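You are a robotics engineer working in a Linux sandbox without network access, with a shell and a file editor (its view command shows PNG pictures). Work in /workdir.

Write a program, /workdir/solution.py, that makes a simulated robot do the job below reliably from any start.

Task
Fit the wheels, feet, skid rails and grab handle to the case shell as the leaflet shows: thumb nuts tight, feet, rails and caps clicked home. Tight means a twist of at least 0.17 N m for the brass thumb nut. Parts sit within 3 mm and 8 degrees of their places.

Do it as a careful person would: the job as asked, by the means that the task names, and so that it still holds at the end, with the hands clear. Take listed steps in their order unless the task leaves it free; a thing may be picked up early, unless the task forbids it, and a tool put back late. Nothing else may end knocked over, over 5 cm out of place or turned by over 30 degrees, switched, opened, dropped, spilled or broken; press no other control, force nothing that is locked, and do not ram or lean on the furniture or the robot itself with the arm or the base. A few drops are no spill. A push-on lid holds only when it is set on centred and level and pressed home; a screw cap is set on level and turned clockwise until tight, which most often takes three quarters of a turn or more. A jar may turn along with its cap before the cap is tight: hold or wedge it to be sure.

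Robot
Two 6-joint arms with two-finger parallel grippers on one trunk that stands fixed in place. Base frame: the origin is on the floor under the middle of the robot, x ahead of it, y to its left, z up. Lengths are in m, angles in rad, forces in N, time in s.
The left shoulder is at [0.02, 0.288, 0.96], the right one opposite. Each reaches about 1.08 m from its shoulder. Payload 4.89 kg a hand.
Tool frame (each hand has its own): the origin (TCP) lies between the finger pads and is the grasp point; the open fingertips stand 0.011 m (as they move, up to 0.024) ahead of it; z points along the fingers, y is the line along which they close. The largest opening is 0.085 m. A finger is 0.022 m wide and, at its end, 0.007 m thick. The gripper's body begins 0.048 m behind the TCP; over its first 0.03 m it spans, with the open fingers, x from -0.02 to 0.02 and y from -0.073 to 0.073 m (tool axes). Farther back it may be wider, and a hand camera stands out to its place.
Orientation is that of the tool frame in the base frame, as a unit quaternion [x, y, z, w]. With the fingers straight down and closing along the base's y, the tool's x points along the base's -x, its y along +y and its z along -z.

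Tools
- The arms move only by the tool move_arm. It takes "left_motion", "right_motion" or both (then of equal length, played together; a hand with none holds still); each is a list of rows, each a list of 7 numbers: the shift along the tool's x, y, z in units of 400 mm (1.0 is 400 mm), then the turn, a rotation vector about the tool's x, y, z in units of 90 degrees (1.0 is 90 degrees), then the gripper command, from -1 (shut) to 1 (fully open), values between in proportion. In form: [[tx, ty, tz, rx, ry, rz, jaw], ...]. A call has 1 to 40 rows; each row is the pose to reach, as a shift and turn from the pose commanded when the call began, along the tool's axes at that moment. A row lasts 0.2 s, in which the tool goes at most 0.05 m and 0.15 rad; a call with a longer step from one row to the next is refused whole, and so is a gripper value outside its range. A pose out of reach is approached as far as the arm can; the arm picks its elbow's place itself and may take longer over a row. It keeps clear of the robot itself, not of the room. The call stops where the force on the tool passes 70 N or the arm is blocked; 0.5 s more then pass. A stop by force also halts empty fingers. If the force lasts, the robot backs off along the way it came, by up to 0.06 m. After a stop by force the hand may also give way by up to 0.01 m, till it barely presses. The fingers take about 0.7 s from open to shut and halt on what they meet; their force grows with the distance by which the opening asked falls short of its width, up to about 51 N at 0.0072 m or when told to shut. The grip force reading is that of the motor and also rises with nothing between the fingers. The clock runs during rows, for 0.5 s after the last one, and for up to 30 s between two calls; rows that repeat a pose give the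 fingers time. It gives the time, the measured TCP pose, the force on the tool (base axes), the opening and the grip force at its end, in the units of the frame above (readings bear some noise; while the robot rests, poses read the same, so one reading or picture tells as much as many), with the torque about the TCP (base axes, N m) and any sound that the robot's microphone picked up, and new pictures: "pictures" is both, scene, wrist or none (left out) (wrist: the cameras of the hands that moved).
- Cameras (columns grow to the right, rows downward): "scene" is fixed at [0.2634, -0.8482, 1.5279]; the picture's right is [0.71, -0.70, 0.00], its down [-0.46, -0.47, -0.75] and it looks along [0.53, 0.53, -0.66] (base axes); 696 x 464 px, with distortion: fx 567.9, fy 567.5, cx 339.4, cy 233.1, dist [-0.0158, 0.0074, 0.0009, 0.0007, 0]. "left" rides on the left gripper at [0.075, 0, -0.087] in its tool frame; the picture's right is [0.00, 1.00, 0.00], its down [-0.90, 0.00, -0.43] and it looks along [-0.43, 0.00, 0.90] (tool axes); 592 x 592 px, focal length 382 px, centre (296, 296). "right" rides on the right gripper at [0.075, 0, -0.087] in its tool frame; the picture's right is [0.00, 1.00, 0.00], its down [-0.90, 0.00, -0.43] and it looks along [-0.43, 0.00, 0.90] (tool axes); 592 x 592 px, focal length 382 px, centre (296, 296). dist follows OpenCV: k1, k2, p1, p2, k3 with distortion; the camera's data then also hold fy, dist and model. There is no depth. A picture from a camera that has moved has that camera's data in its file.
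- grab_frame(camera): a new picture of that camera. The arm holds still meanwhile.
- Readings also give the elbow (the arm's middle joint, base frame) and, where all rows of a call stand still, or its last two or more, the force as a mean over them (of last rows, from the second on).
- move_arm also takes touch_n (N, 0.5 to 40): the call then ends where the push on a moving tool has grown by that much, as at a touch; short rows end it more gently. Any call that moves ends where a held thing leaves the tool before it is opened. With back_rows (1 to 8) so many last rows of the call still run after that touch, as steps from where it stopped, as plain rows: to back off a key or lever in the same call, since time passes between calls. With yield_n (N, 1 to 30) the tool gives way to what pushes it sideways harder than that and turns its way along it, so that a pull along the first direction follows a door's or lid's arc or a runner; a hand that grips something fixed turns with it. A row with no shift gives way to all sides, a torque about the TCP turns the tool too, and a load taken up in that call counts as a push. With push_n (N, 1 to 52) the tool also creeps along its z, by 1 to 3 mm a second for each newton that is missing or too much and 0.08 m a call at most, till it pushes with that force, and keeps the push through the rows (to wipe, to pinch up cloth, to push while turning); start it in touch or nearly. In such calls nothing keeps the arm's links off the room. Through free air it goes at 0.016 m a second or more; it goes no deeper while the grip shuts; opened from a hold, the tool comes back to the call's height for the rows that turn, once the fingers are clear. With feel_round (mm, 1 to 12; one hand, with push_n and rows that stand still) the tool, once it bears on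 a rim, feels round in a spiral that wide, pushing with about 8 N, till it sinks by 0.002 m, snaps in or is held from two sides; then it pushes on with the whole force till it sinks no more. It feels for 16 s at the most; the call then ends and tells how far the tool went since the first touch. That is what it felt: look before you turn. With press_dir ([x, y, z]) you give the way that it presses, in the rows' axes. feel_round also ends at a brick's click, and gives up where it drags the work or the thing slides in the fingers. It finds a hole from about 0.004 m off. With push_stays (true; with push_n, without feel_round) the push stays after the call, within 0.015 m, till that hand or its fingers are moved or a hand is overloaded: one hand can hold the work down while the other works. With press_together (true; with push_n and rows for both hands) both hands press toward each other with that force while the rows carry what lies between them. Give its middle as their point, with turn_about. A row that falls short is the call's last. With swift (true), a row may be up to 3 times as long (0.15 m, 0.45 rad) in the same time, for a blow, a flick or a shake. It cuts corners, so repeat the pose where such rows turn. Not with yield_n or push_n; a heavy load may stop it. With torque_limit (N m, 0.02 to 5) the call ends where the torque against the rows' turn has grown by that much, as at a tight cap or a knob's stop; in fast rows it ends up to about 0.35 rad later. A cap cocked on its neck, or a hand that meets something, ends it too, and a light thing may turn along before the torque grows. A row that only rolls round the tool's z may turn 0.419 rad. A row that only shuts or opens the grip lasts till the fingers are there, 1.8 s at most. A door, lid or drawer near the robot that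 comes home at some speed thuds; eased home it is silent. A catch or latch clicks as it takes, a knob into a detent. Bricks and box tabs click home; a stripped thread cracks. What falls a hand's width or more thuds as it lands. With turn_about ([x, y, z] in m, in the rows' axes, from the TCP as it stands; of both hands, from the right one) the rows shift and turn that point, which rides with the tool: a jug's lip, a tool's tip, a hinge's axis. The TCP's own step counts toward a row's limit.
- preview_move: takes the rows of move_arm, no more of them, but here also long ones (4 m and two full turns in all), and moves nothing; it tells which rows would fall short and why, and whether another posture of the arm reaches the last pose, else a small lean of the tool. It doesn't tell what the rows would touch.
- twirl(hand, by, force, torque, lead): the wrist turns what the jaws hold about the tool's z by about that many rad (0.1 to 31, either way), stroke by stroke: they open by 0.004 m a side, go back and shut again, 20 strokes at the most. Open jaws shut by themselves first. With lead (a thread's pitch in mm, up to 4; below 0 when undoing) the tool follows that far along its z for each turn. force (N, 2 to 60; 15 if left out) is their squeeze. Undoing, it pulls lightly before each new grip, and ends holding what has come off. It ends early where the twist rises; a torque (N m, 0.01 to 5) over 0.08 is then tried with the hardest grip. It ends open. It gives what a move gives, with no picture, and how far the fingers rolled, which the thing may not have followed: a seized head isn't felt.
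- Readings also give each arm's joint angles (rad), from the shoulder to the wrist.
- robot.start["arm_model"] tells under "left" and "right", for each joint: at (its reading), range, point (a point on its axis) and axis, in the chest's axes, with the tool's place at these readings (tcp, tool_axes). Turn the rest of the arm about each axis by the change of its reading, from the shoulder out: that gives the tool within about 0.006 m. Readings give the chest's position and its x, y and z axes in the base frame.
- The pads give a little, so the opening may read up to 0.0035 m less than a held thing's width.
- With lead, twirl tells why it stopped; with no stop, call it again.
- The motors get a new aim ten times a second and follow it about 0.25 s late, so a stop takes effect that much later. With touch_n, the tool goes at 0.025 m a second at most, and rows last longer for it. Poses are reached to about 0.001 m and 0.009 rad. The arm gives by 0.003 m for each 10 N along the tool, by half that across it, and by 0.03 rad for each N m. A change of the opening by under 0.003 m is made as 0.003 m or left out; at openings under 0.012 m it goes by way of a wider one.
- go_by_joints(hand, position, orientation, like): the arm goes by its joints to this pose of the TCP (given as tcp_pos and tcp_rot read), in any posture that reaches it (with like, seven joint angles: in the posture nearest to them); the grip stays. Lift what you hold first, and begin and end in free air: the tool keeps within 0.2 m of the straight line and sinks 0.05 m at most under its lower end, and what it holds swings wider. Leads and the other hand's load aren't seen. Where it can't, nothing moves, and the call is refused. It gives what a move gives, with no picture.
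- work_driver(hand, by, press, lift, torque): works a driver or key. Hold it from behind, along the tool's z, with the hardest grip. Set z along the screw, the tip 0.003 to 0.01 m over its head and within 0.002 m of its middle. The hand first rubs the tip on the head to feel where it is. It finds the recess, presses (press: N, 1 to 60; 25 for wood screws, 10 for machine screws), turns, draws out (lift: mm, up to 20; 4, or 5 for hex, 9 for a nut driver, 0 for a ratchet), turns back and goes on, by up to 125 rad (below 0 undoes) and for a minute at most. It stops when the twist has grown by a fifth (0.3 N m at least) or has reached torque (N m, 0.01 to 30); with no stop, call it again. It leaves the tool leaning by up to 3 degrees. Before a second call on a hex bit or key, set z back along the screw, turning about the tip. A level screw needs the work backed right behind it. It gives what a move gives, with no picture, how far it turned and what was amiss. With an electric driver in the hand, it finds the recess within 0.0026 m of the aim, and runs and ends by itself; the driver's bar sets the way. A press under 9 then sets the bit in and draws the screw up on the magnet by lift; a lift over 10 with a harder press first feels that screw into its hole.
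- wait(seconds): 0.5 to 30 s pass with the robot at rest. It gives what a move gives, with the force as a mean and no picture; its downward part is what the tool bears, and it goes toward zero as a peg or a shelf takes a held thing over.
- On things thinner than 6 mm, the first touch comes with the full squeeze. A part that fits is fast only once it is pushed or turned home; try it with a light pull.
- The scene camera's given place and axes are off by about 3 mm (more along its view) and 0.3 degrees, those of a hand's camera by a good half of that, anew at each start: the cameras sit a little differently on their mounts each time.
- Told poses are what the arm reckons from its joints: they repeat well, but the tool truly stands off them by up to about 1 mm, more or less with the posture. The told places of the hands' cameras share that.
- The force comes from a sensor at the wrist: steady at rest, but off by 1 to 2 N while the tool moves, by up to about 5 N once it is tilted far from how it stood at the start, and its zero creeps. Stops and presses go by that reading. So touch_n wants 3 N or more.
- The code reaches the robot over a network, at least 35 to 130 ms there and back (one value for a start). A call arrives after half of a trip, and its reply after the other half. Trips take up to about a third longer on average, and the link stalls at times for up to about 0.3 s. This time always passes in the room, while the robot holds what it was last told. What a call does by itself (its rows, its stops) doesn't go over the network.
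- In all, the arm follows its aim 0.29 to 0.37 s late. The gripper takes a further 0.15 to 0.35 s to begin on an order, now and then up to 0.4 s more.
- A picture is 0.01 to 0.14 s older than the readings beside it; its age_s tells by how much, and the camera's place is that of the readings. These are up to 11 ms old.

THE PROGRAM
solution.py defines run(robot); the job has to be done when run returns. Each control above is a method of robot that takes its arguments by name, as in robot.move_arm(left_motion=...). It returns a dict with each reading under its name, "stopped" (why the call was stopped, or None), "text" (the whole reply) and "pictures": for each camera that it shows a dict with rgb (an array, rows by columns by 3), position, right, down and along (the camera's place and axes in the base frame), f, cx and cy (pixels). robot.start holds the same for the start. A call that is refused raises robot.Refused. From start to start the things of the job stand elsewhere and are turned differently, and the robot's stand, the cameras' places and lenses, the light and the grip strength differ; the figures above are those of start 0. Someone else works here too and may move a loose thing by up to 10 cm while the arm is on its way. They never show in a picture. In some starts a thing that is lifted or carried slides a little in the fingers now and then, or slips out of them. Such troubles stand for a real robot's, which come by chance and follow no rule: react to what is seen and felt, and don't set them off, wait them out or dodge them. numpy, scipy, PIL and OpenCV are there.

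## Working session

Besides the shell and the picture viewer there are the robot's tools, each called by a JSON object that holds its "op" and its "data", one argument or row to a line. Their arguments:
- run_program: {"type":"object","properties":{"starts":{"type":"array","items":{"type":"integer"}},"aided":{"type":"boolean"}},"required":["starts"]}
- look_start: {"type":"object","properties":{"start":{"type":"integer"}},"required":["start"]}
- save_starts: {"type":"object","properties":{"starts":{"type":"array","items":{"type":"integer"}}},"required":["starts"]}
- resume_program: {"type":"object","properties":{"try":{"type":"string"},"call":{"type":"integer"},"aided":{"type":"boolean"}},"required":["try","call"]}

Start 0 reads:
time: 0.0
left_tcp_pos: [0.5451, 0.1311, 1.0887]
left_tcp_rot: [0.0, 1.0, 0.0, 0.0]
left_wrist_force: [0.0, 0.0, 0.0]
left_ft_torque: [0.0, 0.0, 0.0]
left_opening: 0.0851
left_grasp_force: 0.0
left_joint angles: [0.298, 0.141, 0.0, 1.559, 1.7, 1.571, 0.298]
left_elbow: [0.1149, 0.3962, 1.381]
right_tcp_pos: [0.5052, -0.2425, 1.0705]
right_tcp_rot: [0.0, 1.0, 0.001, -0.001]
right_wrist_force: [0.0, 0.0, 0.0]
right_ft_torque: [0.0, 0.0, 0.0]
right_opening: 0.0851
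right_grasp_force: 0.0
right_joint angles: [0.096, -0.059, 0.0, 1.813, 1.754, 1.569, 0.094]
right_elbow: [0.034, -0.4151, 1.384]
chest position: [-0.0, -0.0001, 0.9599]
chest axes: [[1.0, 0.0, 0.0], [0.0, 1.0, 0.0], [0.0, 0.0, 1.0]]
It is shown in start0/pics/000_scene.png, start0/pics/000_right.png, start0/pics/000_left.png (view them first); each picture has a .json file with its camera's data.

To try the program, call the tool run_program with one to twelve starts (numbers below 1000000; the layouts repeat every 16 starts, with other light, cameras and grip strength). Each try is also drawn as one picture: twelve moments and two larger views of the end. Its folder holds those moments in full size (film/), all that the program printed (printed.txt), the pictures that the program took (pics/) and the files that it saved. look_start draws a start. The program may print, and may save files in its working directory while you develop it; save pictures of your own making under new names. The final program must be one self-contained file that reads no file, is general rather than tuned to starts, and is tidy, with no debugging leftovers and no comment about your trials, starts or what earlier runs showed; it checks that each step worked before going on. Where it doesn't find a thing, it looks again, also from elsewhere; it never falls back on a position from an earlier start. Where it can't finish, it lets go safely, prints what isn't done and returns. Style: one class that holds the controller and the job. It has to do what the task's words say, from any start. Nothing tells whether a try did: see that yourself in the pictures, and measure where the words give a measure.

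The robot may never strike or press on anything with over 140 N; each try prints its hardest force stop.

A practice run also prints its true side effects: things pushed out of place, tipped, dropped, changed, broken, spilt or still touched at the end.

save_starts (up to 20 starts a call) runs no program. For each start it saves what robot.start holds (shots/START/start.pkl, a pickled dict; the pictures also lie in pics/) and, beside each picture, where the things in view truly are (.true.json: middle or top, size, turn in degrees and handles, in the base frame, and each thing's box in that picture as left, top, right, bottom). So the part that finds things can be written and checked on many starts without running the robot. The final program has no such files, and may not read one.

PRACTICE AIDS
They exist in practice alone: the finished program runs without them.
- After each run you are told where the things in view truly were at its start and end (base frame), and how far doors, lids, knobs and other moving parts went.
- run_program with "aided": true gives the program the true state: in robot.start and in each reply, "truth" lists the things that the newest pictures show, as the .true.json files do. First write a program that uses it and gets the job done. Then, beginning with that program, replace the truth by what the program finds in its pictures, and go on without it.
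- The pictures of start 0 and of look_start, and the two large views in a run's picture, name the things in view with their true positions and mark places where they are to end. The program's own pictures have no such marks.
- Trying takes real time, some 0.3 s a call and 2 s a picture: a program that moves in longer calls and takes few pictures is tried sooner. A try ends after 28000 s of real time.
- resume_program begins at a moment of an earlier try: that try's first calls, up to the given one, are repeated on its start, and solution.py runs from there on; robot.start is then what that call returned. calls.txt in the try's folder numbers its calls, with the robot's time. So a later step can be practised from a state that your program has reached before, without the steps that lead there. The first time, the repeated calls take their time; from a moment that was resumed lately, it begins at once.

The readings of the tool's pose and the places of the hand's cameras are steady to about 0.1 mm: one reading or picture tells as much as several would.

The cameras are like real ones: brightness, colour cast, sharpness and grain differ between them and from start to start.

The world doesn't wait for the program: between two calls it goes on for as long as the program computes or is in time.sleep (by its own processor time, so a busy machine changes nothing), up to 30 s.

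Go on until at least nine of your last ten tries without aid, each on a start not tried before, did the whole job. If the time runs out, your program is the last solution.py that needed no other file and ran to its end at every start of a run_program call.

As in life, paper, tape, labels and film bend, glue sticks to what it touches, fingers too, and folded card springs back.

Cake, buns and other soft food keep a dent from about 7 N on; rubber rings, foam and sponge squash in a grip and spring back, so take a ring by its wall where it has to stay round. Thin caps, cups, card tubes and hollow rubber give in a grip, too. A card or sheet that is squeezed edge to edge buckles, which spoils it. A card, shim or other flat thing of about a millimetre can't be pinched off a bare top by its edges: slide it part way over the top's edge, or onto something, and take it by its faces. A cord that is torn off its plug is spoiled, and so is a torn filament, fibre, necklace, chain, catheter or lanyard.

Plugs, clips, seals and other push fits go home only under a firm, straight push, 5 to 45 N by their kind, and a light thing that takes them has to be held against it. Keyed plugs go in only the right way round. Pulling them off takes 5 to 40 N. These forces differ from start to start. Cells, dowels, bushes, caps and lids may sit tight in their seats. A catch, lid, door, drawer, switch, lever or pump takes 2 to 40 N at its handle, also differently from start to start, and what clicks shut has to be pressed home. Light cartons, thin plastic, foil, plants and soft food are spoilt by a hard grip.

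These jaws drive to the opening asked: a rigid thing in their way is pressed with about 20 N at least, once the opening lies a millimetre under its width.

```bash
cd /workdir; ls -laR . | head -50; cat start0/pics/*.json; nproc; free -g; python3 -c "import cv2, scipy, numpy; print(cv2.__version__, scipy.__version__, numpy.__version__)"; pip list 2>/dev/null
```

```text
.:
total 16
drwxr-xr-x  4 agent agent 4096 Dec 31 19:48 .
drwxr-xr-x 22 root  root  4096 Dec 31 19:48 ..
drwxr-xr-x  2 agent agent 4096 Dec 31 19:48 pics
drwxr-xr-x  3 agent agent 4096 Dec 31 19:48 start0

./pics:
total 8
drwxr-xr-x 2 agent agent 4096 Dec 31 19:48 .
drwxr-xr-x 4 agent agent 4096 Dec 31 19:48 ..

./start0:
total 12
drwxr-xr-x 3 agent agent 4096 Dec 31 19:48 .
drwxr-xr-x 4 agent agent 4096 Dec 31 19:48 ..
drwxr-xr-x 2 agent agent 4096 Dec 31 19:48 pics

./start0/pics:
total 1328
drwxr-xr-x 2 agent agent   4096 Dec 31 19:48 .
drwxr-xr-x 3 agent agent   4096 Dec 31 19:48 ..
-rw-r--r-- 1 agent agent    193 Jan  1  1970 000_left.json
-rw-r--r-- 1 agent agent 362916 Jan  1  1970 000_left.png
-rw-r--r-- 1 agent agent    194 Jan  1  1970 000_right.json
-rw-r--r-- 1 agent agent 478311 Jan  1  1970 000_right.png
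-rw-r--r-- 1 agent agent    277 Jan  1  1970 000_scene.json
-rw-r--r-- 1 agent agent 491564 Jan  1  1970 000_scene.png
{"position": [0.4705, 0.1302, 1.1755], "right": [-0.0014, 1.0, -0.0006], "down": [0.9032, 0.0014, 0.4293], "along": [0.4293, 0.0, -0.9032], "f": 382.3, "cx": 296.0, "cy": 296.0, "age_s": 0.105}{"position": [0.4297, -0.243, 1.1576], "right": [-0.0016, 1.0, 0.0009], "down": [0.9037, 0.001, 0.4282], "along": [0.4282, 0.0016, -0.9037], "f": 382.3, "cx": 296.0, "cy": 296.0, "age_s": 0.099}{"position": [0.2634, -0.8482, 1.5279], "right": [0.7093, -0.7049, 0.0], "down": [-0.4633, -0.4663, -0.7536], "along": [0.5312, 0.5346, -0.6573], "f": 567.9, "cx": 339.4, "cy": 233.1, "fy": 567.5, "dist": [-0.0158, 0.0074, 0.0009, 0.0007, 0], "model": "radial", "age_s": 0.102}2
               total        used        free      shared  buff/cache   available
Mem:               3           0           3           0           0           3
Swap:              0           0           0
4.12.0 1.16.1 2.3.5
```

View /workdir/start0/pics/000_scene.png

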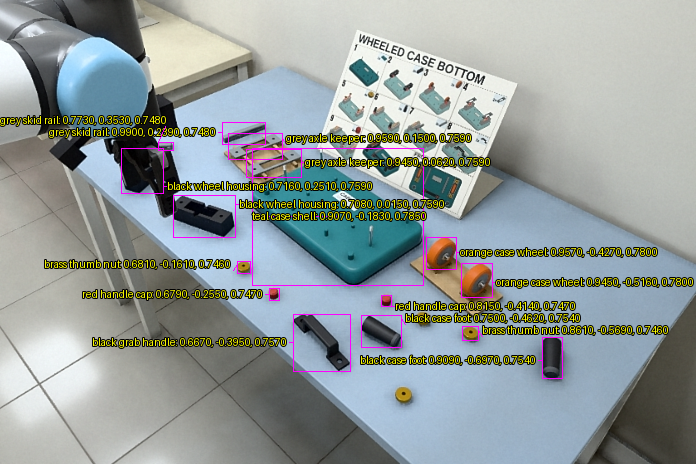

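View /workdir/start0/pics/000_right.png

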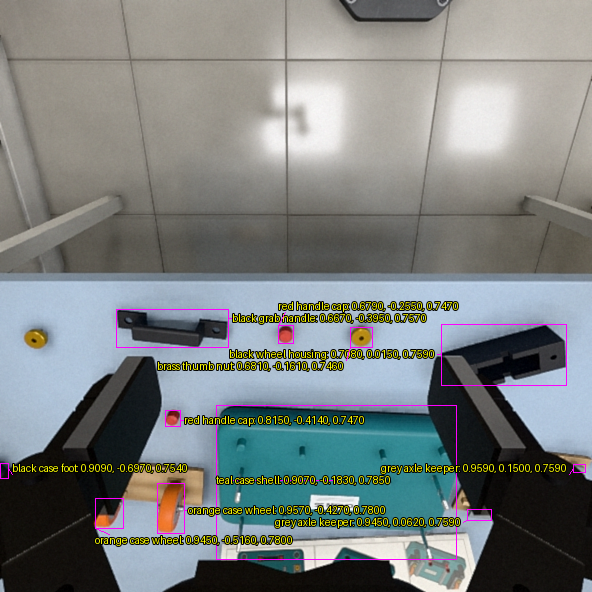

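View /workdir/start0/pics/000_left.png

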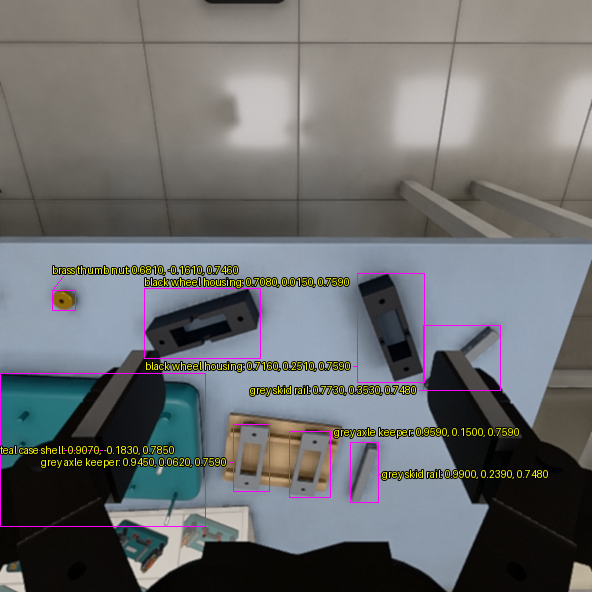

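{"op": "save_starts", "data": {
  "starts": [0,1,2,3,4,5,6,7,8,9,10,11,12,13,14,15]
}}

```text
shots/0: start.pkl, pics/000_scene.true.json, pics/000_right.true.json, pics/000_left.true.json
shots/1: start.pkl, pics/000_scene.true.json, pics/000_right.true.json, pics/000_left.true.json
shots/2: start.pkl, pics/000_scene.true.json, pics/000_right.true.json, pics/000_left.true.json
shots/3: start.pkl, pics/000_scene.true.json, pics/000_right.true.json, pics/000_left.true.json
shots/4: start.pkl, pics/000_scene.true.json, pics/000_right.true.json, pics/000_left.true.json
shots/5: start.pkl, pics/000_scene.true.json, pics/000_right.true.json, pics/000_left.true.json
shots/6: start.pkl, pics/000_scene.true.json, pics/000_right.true.json, pics/000_left.true.json
shots/7: start.pkl, pics/000_scene.true.json, pics/000_right.true.json, pics/000_left.true.json
shots/8: start.pkl, pics/000_scene.true.json, pics/000_right.true.json, pics/000_left.true.json
shots/9: start.pkl, pics/000_scene.true.json, pics/000_right.true.json, pics/000_left.true.json
shots/10: start.pkl, pics/000_scene.true.json, pics/000_right.true.json, pics/000_left.true.json
shots/11: start.pkl, pics/000_scene.true.json, pics/000_right.true.json, pics/000_left.true.json
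shots/12: start.pkl, pics/000_scene.true.json, pics/000_right.true.json, pics/000_left.true.json
shots/13: start.pkl, pics/000_scene.true.json, pics/000_right.true.json, pics/000_left.true.json
shots/14: start.pkl, pics/000_scene.true.json, pics/000_right.true.json, pics/000_left.true.json
shots/15: start.pkl, pics/000_scene.true.json, pics/000_right.true.json, pics/000_left.true.json
```

{"op": "look_start", "data": {
  "start": 1
}}

```text
time: 0.0
left_tcp_pos: [0.5249, 0.1972, 1.0544]
left_tcp_rot: [0.0, 1.0, 0.0, 0.0]
left_wrist_force: [0.0, 0.0, 0.0]
left_ft_torque: [0.0, 0.0, 0.0]
left_opening: 0.0852
left_grasp_force: 0.2
left_joint angles: [0.183, 0.037, 0.0, 1.761, 1.798, 1.571, 0.183]
left_elbow: [0.0739, 0.4103, 1.3849]
right_tcp_pos: [0.3759, -0.6292, 1.0093]
right_tcp_rot: [0.001, 1.0, 0.0, 0.0]
right_wrist_force: [0.0, 0.0, 0.0]
right_ft_torque: [0.0, 0.0, 0.0]
right_opening: 0.0852
right_grasp_force: 0.1
right_joint angles: [-0.948, -0.286, 0.0, 2.159, 1.871, 1.571, -0.946]
right_elbow: [-0.004, -0.318, 1.3679]
chest position: [-0.0001, 0.0001, 0.9599]
chest axes: [[1.0, 0.0, 0.0], [0.0, 1.0, 0.0], [0.0, 0.0, 1.0]]
pictures: runs/002_start1/pics/000_scene.png, runs/002_start1/pics/000_right.png, runs/002_start1/pics/000_left.png
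```

```bash
cd /workdir; ls shots/0 shots/0/pics; python3 -c "
import json,pickle
for c in ['scene','left','right']:
    d=json.load(open(f'shots/0/pics/000_{c}.true.json'))
    print(c, type(d))
    for t in (d if isinstance(d,list) else d.items()): print(t)
s=pickle.load(open('shots/0/start.pkl','rb'))
for k,v in s.items():
    if k!='pictures': print(k,v)
for k,v in s['pictures'].items(): print(k,{a:(b if a!='rgb' else b.shape) for a,b in v.items()})
"
```

```text
shots/0:
pics
start.pkl

shots/0/pics:
000_left.json
000_left.png
000_left.true.json
000_right.json
000_right.png
000_right.true.json
000_scene.json
000_scene.png
000_scene.true.json
scene <class 'dict'>
('time_s', 0.0)
('things', [{'name': 'teal case shell', 'centre': [0.907, -0.183, 0.785], 'size': [0.34, 0.204, 0.091], 'yaw': -93.0, 'tilt': 0, 'foot_top_z': [0.74, 0.83], 'box': [252, 148, 423, 285]}, {'name': 'black wheel housing', 'centre': [0.708, 0.015, 0.759], 'size': [0.04, 0.132, 0.039], 'yaw': -161.0, 'tilt': 0, 'foot_top_z': [0.74, 0.779], 'box': [173, 195, 235, 237]}, {'name': 'orange case wheel', 'centre': [0.957, -0.427, 0.78], 'size': [0.064, 0.064, 0.038], 'yaw': 172.0, 'tilt': 90, 'foot_top_z': [0.746, 0.814], 'box': [426, 237, 456, 269]}, {'name': 'grey axle keeper', 'centre': [0.959, 0.15, 0.759], 'size': [0.04, 0.132, 0.005], 'yaw': -99.0, 'tilt': 0, 'foot_top_z': [0.757, 0.762], 'box': [228, 133, 282, 159]}, {'name': 'black wheel housing', 'centre': [0.716, 0.251, 0.759], 'size': [0.04, 0.132, 0.039], 'yaw': 113.0, 'tilt': 0, 'foot_top_z': [0.74, 0.779], 'box': [121, 148, 163, 193]}, {'name': 'orange case wheel', 'centre': [0.945, -0.516, 0.78], 'size': [0.064, 0.064, 0.038], 'yaw': 172.0, 'tilt': 90, 'foot_top_z': [0.746, 0.814], 'box': [461, 263, 492, 297]}, {'name': 'grey axle keeper',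 'centre': [0.945, 0.062, 0.759], 'size': [0.04, 0.132, 0.005], 'yaw': -99.0, 'tilt': 0, 'foot_top_z': [0.757, 0.762], 'box': [246, 149, 301, 177]}, {'name': 'black grab handle', 'centre': [0.667, -0.395, 0.757], 'size': [0.134, 0.024, 0.034], 'yaw': -97.0, 'tilt': 0, 'foot_top_z': [0.74, 0.774], 'box': [293, 314, 350, 371]}, {'name': 'black case foot', 'centre': [0.75, -0.462, 0.754], 'size': [0.03, 0.03, 0.066], 'yaw': -80.0, 'tilt': 93, 'foot_top_z': [0.737, 0.771], 'box': [361, 315, 401, 347]}, {'name': 'grey skid rail', 'centre': [0.99, 0.239, 0.748], 'size': [0.016, 0.12, 0.016], 'yaw': 81.0, 'tilt': 0, 'foot_top_z': [0.74, 0.756], 'box': [222, 122, 265, 144]}, {'name': 'red handle cap', 'centre': [0.679, -0.255, 0.747], 'size': [0.018, 0.018, 0.015], 'yaw': 143.0, 'tilt': 0, 'foot_top_z': [0.74, 0.755], 'box': [269, 288, 279, 300]}, {'name': 'black case foot', 'centre': [0.909, -0.697, 0.754], 'size': [0.03, 0.03, 0.066], 'yaw': -151.0, 'tilt': 93, 'foot_top_z': [0.737, 0.771], 'box': [542, 337, 562, 378]}, {'name': 'grey skid rail', 'centre': [0.773, 0.353, 0.748], 'size': [0.016, 0.12, 0.016], 'yaw': -128.0, 'tilt': 0, 'foot_top_z': [0.74, 0.756], 'box': [158, 142, 173, 150]}, {'name': 'red handle cap', 'centre': [0.815, -0.414, 0.747], 'size': [0.018, 0.018, 0.015], 'yaw': 22.0, 'tilt': 0, 'foot_top_z': [0.74, 0.755], 'box': [381, 295, 391, 306]}, {'name': 'brass thumb nut', 'centre': [0.681, -0.161, 0.746], 'size': [0.025, 0.024, 0.012], 'yaw': -82.0, 'tilt': 0, 'foot_top_z': [0.74, 0.752], 'box': [237, 261, 250, 273]}, {'name': 'brass thumb nut', 'centre': [0.861, -0.569, 0.746], 'size': [0.025, 0.024, 0.012], 'yaw': -159.0, 'tilt': 0, 'foot_top_z': [0.74, 0.752], 'box': [462, 326, 478, 340]}])
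left <class 'dict'>
('time_s', 0.0)
('things', [{'name': 'teal case shell', 'centre': [0.907, -0.183, 0.785], 'size': [0.34, 0.204, 0.091], 'yaw': -93.0, 'tilt': 0, 'foot_top_z': [0.74, 0.83], 'box': [0, 373, 205, 526]}, {'name': 'black wheel housing', 'centre': [0.708, 0.015, 0.759], 'size': [0.04, 0.132, 0.039], 'yaw': -161.0, 'tilt': 0, 'foot_top_z': [0.74, 0.779], 'box': [144, 288, 260, 358]}, {'name': 'orange case wheel', 'centre': [0.957, -0.427, 0.78], 'size': [0.064, 0.064, 0.038], 'yaw': 172.0, 'tilt': 90, 'foot_top_z': [0.746, 0.814]}, {'name': 'grey axle keeper', 'centre': [0.959, 0.15, 0.759], 'size': [0.04, 0.132, 0.005], 'yaw': -99.0, 'tilt': 0, 'foot_top_z': [0.757, 0.762], 'box': [289, 431, 330, 497]}, {'name': 'black wheel housing', 'centre': [0.716, 0.251, 0.759], 'size': [0.04, 0.132, 0.039], 'yaw': 113.0, 'tilt': 0, 'foot_top_z': [0.74, 0.779], 'box': [357, 273, 424, 382]}, {'name': 'orange case wheel', 'centre': [0.945, -0.516, 0.78], 'size': [0.064, 0.064, 0.038], 'yaw': 172.0, 'tilt': 90, 'foot_top_z': [0.746, 0.814]}, {'name': 'grey axle keeper', 'centre': [0.945, 0.062, 0.759], 'size': [0.04, 0.132, 0.005], 'yaw': -99.0, 'tilt': 0, 'foot_top_z': [0.757, 0.762], 'box': [233, 424, 269, 491]}, {'name': 'black grab handle', 'centre': [0.667, -0.395, 0.757], 'size': [0.134, 0.024, 0.034], 'yaw': -97.0, 'tilt': 0, 'foot_top_z': [0.74, 0.774]}, {'name': 'black case foot', 'centre': [0.75, -0.462, 0.754], 'size': [0.03, 0.03, 0.066], 'yaw': -80.0, 'tilt': 93, 'foot_top_z': [0.737, 0.771]}, {'name': 'grey skid rail', 'centre': [0.99, 0.239, 0.748], 'size': [0.016, 0.12, 0.016], 'yaw': 81.0, 'tilt': 0, 'foot_top_z': [0.74, 0.756], 'box': [350, 442, 378, 502]}, {'name': 'red handle cap', 'centre': [0.679, -0.255, 0.747], 'size': [0.018, 0.018, 0.015], 'yaw':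 143.0, 'tilt': 0, 'foot_top_z': [0.74, 0.755]}, {'name': 'black case foot', 'centre': [0.909, -0.697, 0.754], 'size': [0.03, 0.03, 0.066], 'yaw': -151.0, 'tilt': 93, 'foot_top_z': [0.737, 0.771]}, {'name': 'grey skid rail', 'centre': [0.773, 0.353, 0.748], 'size': [0.016, 0.12, 0.016], 'yaw': -128.0, 'tilt': 0, 'foot_top_z': [0.74, 0.756], 'box': [423, 325, 500, 390]}, {'name': 'red handle cap', 'centre': [0.815, -0.414, 0.747], 'size': [0.018, 0.018, 0.015], 'yaw': 22.0, 'tilt': 0, 'foot_top_z': [0.74, 0.755]}, {'name': 'brass thumb nut', 'centre': [0.681, -0.161, 0.746], 'size': [0.025, 0.024, 0.012], 'yaw': -82.0, 'tilt': 0, 'foot_top_z': [0.74, 0.752], 'box': [52, 290, 75, 310]}, {'name': 'brass thumb nut', 'centre': [0.861, -0.569, 0.746], 'size': [0.025, 0.024, 0.012], 'yaw': -159.0, 'tilt': 0, 'foot_top_z': [0.74, 0.752]}])
right <class 'dict'>
('time_s', 0.0)
('things', [{'name': 'teal case shell', 'centre': [0.907, -0.183, 0.785], 'size': [0.34, 0.204, 0.091], 'yaw': -93.0, 'tilt': 0, 'foot_top_z': [0.74, 0.83], 'box': [216, 405, 456, 559]}, {'name': 'black wheel housing', 'centre': [0.708, 0.015, 0.759], 'size': [0.04, 0.132, 0.039], 'yaw': -161.0, 'tilt': 0, 'foot_top_z': [0.74, 0.779], 'box': [441, 324, 566, 385]}, {'name': 'orange case wheel', 'centre': [0.957, -0.427, 0.78], 'size': [0.064, 0.064, 0.038], 'yaw': 172.0, 'tilt': 90, 'foot_top_z': [0.746, 0.814], 'box': [157, 483, 184, 533]}, {'name': 'grey axle keeper', 'centre': [0.959, 0.15, 0.759], 'size': [0.04, 0.132, 0.005], 'yaw': -99.0, 'tilt': 0, 'foot_top_z': [0.757, 0.762], 'box': [573, 464, 585, 472]}, {'name': 'black wheel housing', 'centre': [0.716, 0.251, 0.759], 'size': [0.04, 0.132, 0.039], 'yaw': 113.0, 'tilt': 0, 'foot_top_z': [0.74, 0.779]}, {'name': 'orange case wheel', 'centre': [0.945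, -0.516, 0.78], 'size': [0.064, 0.064, 0.038], 'yaw': 172.0, 'tilt': 90, 'foot_top_z': [0.746, 0.814], 'box': [95, 498, 123, 528]}, {'name': 'grey axle keeper', 'centre': [0.945, 0.062, 0.759], 'size': [0.04, 0.132, 0.005], 'yaw': -99.0, 'tilt': 0, 'foot_top_z': [0.757, 0.762], 'box': [467, 509, 491, 520]}, {'name': 'black grab handle', 'centre': [0.667, -0.395, 0.757], 'size': [0.134, 0.024, 0.034], 'yaw': -97.0, 'tilt': 0, 'foot_top_z': [0.74, 0.774], 'box': [116, 309, 228, 347]}, {'name': 'black case foot', 'centre': [0.75, -0.462, 0.754], 'size': [0.03, 0.03, 0.066], 'yaw': -80.0, 'tilt': 93, 'foot_top_z': [0.737, 0.771]}, {'name': 'grey skid rail', 'centre': [0.99, 0.239, 0.748], 'size': [0.016, 0.12, 0.016], 'yaw': 81.0, 'tilt': 0, 'foot_top_z': [0.74, 0.756]}, {'name': 'red handle cap', 'centre': [0.679, -0.255, 0.747], 'size': [0.018, 0.018, 0.015], 'yaw': 143.0, 'tilt': 0, 'foot_top_z': [0.74, 0.755], 'box': [278, 325, 293, 343]}, {'name': 'black case foot', 'centre': [0.909, -0.697, 0.754], 'size': [0.03, 0.03, 0.066], 'yaw': -151.0, 'tilt': 93, 'foot_top_z': [0.737, 0.771], 'box': [0, 463, 8, 478]}, {'name': 'grey skid rail', 'centre': [0.773, 0.353, 0.748], 'size': [0.016, 0.12, 0.016], 'yaw': -128.0, 'tilt': 0, 'foot_top_z': [0.74, 0.756]}, {'name': 'red handle cap', 'centre': [0.815, -0.414, 0.747], 'size': [0.018, 0.018, 0.015], 'yaw': 22.0, 'tilt': 0, 'foot_top_z': [0.74, 0.755], 'box': [165, 410, 180, 426]}, {'name': 'brass thumb nut', 'centre': [0.681, -0.161, 0.746], 'size': [0.025, 0.024, 0.012], 'yaw': -82.0, 'tilt': 0, 'foot_top_z': [0.74, 0.752], 'box': [350, 327, 372, 347]}, {'name': 'brass thumb nut', 'centre': [0.861, -0.569, 0.746], 'size': [0.025, 0.024, 0.012], 'yaw': -159.0, 'tilt': 0, 'foot_top_z': [0.74, 0.752]}])
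stopped None
text time: 0.0
left_tcp_pos: [0.5451, 0.1311, 1.0887]
left_tcp_rot: [0.0, 1.0, 0.0, 0.0]
left_wrist_force: [0.0, 0.0, 0.0]
left_ft_torque: [0.0, 0.0, 0.0]
left_opening: 0.0851
left_grasp_force: 0.0
left_joint angles: [0.298, 0.141, 0.0, 1.559, 1.7, 1.571, 0.298]
left_elbow: [0.1149, 0.3962, 1.381]
right_tcp_pos: [0.5052, -0.2425, 1.0705]
right_tcp_rot: [0.0, 1.0, 0.001, -0.001]
right_wrist_force: [0.0, 0.0, 0.0]
right_ft_torque: [0.0, 0.0, 0.0]
right_opening: 0.0851
right_grasp_force: 0.0
right_joint angles: [0.096, -0.059, 0.0, 1.813, 1.754, 1.569, 0.094]
right_elbow: [0.034, -0.4151, 1.384]
chest position: [-0.0, -0.0001, 0.9599]
chest axes: [[1.0, 0.0, 0.0], [0.0, 1.0, 0.0], [0.0, 0.0, 1.0]]
time 0.0
left_tcp_pos [0.5451, 0.1311, 1.0887]
left_tcp_rot [0.0, 1.0, 0.0, 0.0]
left_wrist_force [0.0, 0.0, 0.0]
left_ft_torque [0.0, 0.0, 0.0]
left_opening 0.0851
left_grasp_force 0.0
left_joint angles [0.298, 0.141, 0.0, 1.559, 1.7, 1.571, 0.298]
left_elbow [0.1149, 0.3962, 1.381]
right_tcp_pos [0.5052, -0.2425, 1.0705]
right_tcp_rot [0.0, 1.0, 0.001, -0.001]
right_wrist_force [0.0, 0.0, 0.0]
right_ft_torque [0.0, 0.0, 0.0]
right_opening 0.0851
right_grasp_force 0.0
right_joint angles [0.096, -0.059, 0.0, 1.813, 1.754, 1.569, 0.094]
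right_elbow [0.034, -0.4151, 1.384]
chest position [-0.0, -0.0001, 0.9599]
chest axes [[1.0, 0.0, 0.0], [0.0, 1.0, 0.0], [0.0, 0.0, 1.0]]
arm_model {'left': {'at': [0.29758, 0.14067, 0.0, 1.55823, 1.69943, 1.57045, 0.29775], 'range': [[-2.96706, 2.96706], [-1.65806, 1.95477], [0.0, 0.0], [0.03491, 2.86234], [-1.15192, 4.76475], [-2.96706, 2.96706], [-3.05433, 3.05433]], 'point': [[0.06, 0.42, 0.0], [0.0195, 0.2881, 0.0], [0.0195, 0.2881, 0.0], [0.1149, 0.3958, 0.4208], [0.4866, 0.2818, 0.3707], [0.4494, 0.1604, 0.3707], [0.545, 0.131, 0.2708]], 'axis': [[0.0, 0.0, -1.0], [0.2932, 0.956, 0.0], [0.0, 0.0, 0.0], [0.2932, 0.956, 0.0], [-0.2932, -0.956, 0.0], [0.956, -0.2932, 0.0006], [-0.0005, 0.0004, 1.0]], 'slides': [False, False, False, False, False, False, False], 'tcp': [0.5451, 0.131, 0.1288], 'tool_axes': [[-1.0, -0.0002, -0.0005], [-0.0002, 1.0, -0.0004], [0.0005, -0.0004, -1.0]]}, 'right': {'at': [0.09529, -0.05934, 0.0, 1.8141, 1.75388, 1.56975, 0.09477], 'range': [[-2.96706, 2.96706], [-1.65806, 1.95477], [0.0, 0.0], [0.03491, 2.86234], [-1.15192, 4.76475], [-2.96706, 2.96706], [-3.05433, 3.05433]], 'point': [[0.06, -0.42, 0.0], [0.0469, -0.2826, 0.0], [0.0469, -0.2826, 0.0], [0.0343, -0.4154, 0.4243], [0.4179, -0.3787, 0.3525], [0.4058, -0.2523, 0.3525], [0.5053, -0.2427, 0.2525]], 'axis': [[0.0, 0.0, 1.0], [-0.0952, 0.9955, 0.0], [0.0, 0.0, 0.0], [-0.0952, 0.9955, 0.0], [0.0952, -0.9955, 0.0], [-0.9955, -0.0952, 0.0008], [-0.0009, 0.0009, -1.0]], 'slides': [False, False, False, False, False, False, False], 'tcp': [0.5051, -0.2426, 0.1104], 'tool_axes': [[-1.0, -0.0006, 0.0009], [-0.0006, 1.0, 0.0009], [-0.0009, 0.0009, -1.0]]}}
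scene {'position': array([ 0.2634, -0.8482,  1.5279]), 'right': array([ 0.7093, -0.7049,  0.    ]), 'down': array([-0.4633, -0.4663, -0.7536]), 'along': array([ 0.5312,  0.5346, -0.6573]), 'f': 567.9, 'cx': 339.4, 'cy': 233.1, 'fy': 567.5, 'dist': array([-0.0158,  0.0074,  0.0009,  0.0007,  0.    ]), 'model': 'radial', 'age_s': 0.102, 'rgb': (464, 696, 3)}
right {'position': array([ 0.4297, -0.243 ,  1.1576]), 'right': array([-1.6e-03,  1.0e+00,  9.0e-04]), 'down': array([0.9037, 0.001 , 0.4282]), 'along': array([ 0.4282,  0.0016, -0.9037]), 'f': 382.3, 'cx': 296.0, 'cy': 296.0, 'age_s': 0.099, 'rgb': (592, 592, 3)}
left {'position': array([0.4705, 0.1302, 1.1755]), 'right': array([-1.4e-03,  1.0e+00, -6.0e-04]), 'down': array([0.9032, 0.0014, 0.4293]), 'along': array([ 0.4293,  0.    , -0.9032]), 'f': 382.3, 'cx': 296.0, 'cy': 296.0, 'age_s': 0.105, 'rgb': (592, 592, 3)}
```

```bash
cd /workdir; mkdir -p v; python3 -c "
import cv2,numpy as np
ims=[cv2.imread(f'shots/{i}/pics/000_scene.png') for i in range(16)]
print([i.shape for i in ims])
for k in range(4):
    a=ims[4*k:4*k+4]
    cv2.imwrite(f'v/sc{k}.png',np.vstack([np.hstack(a[:2]),np.hstack(a[2:])]))
"
```

```text
[(464, 696, 3), (464, 696, 3), (464, 696, 3), (464, 696, 3), (464, 696, 3), (464, 696, 3), (464, 696, 3), (464, 696, 3), (464, 696, 3), (464, 696, 3), (464, 696, 3), (464, 696, 3), (464, 696, 3), (464, 696, 3), (464, 696, 3), (464, 696, 3)]
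```

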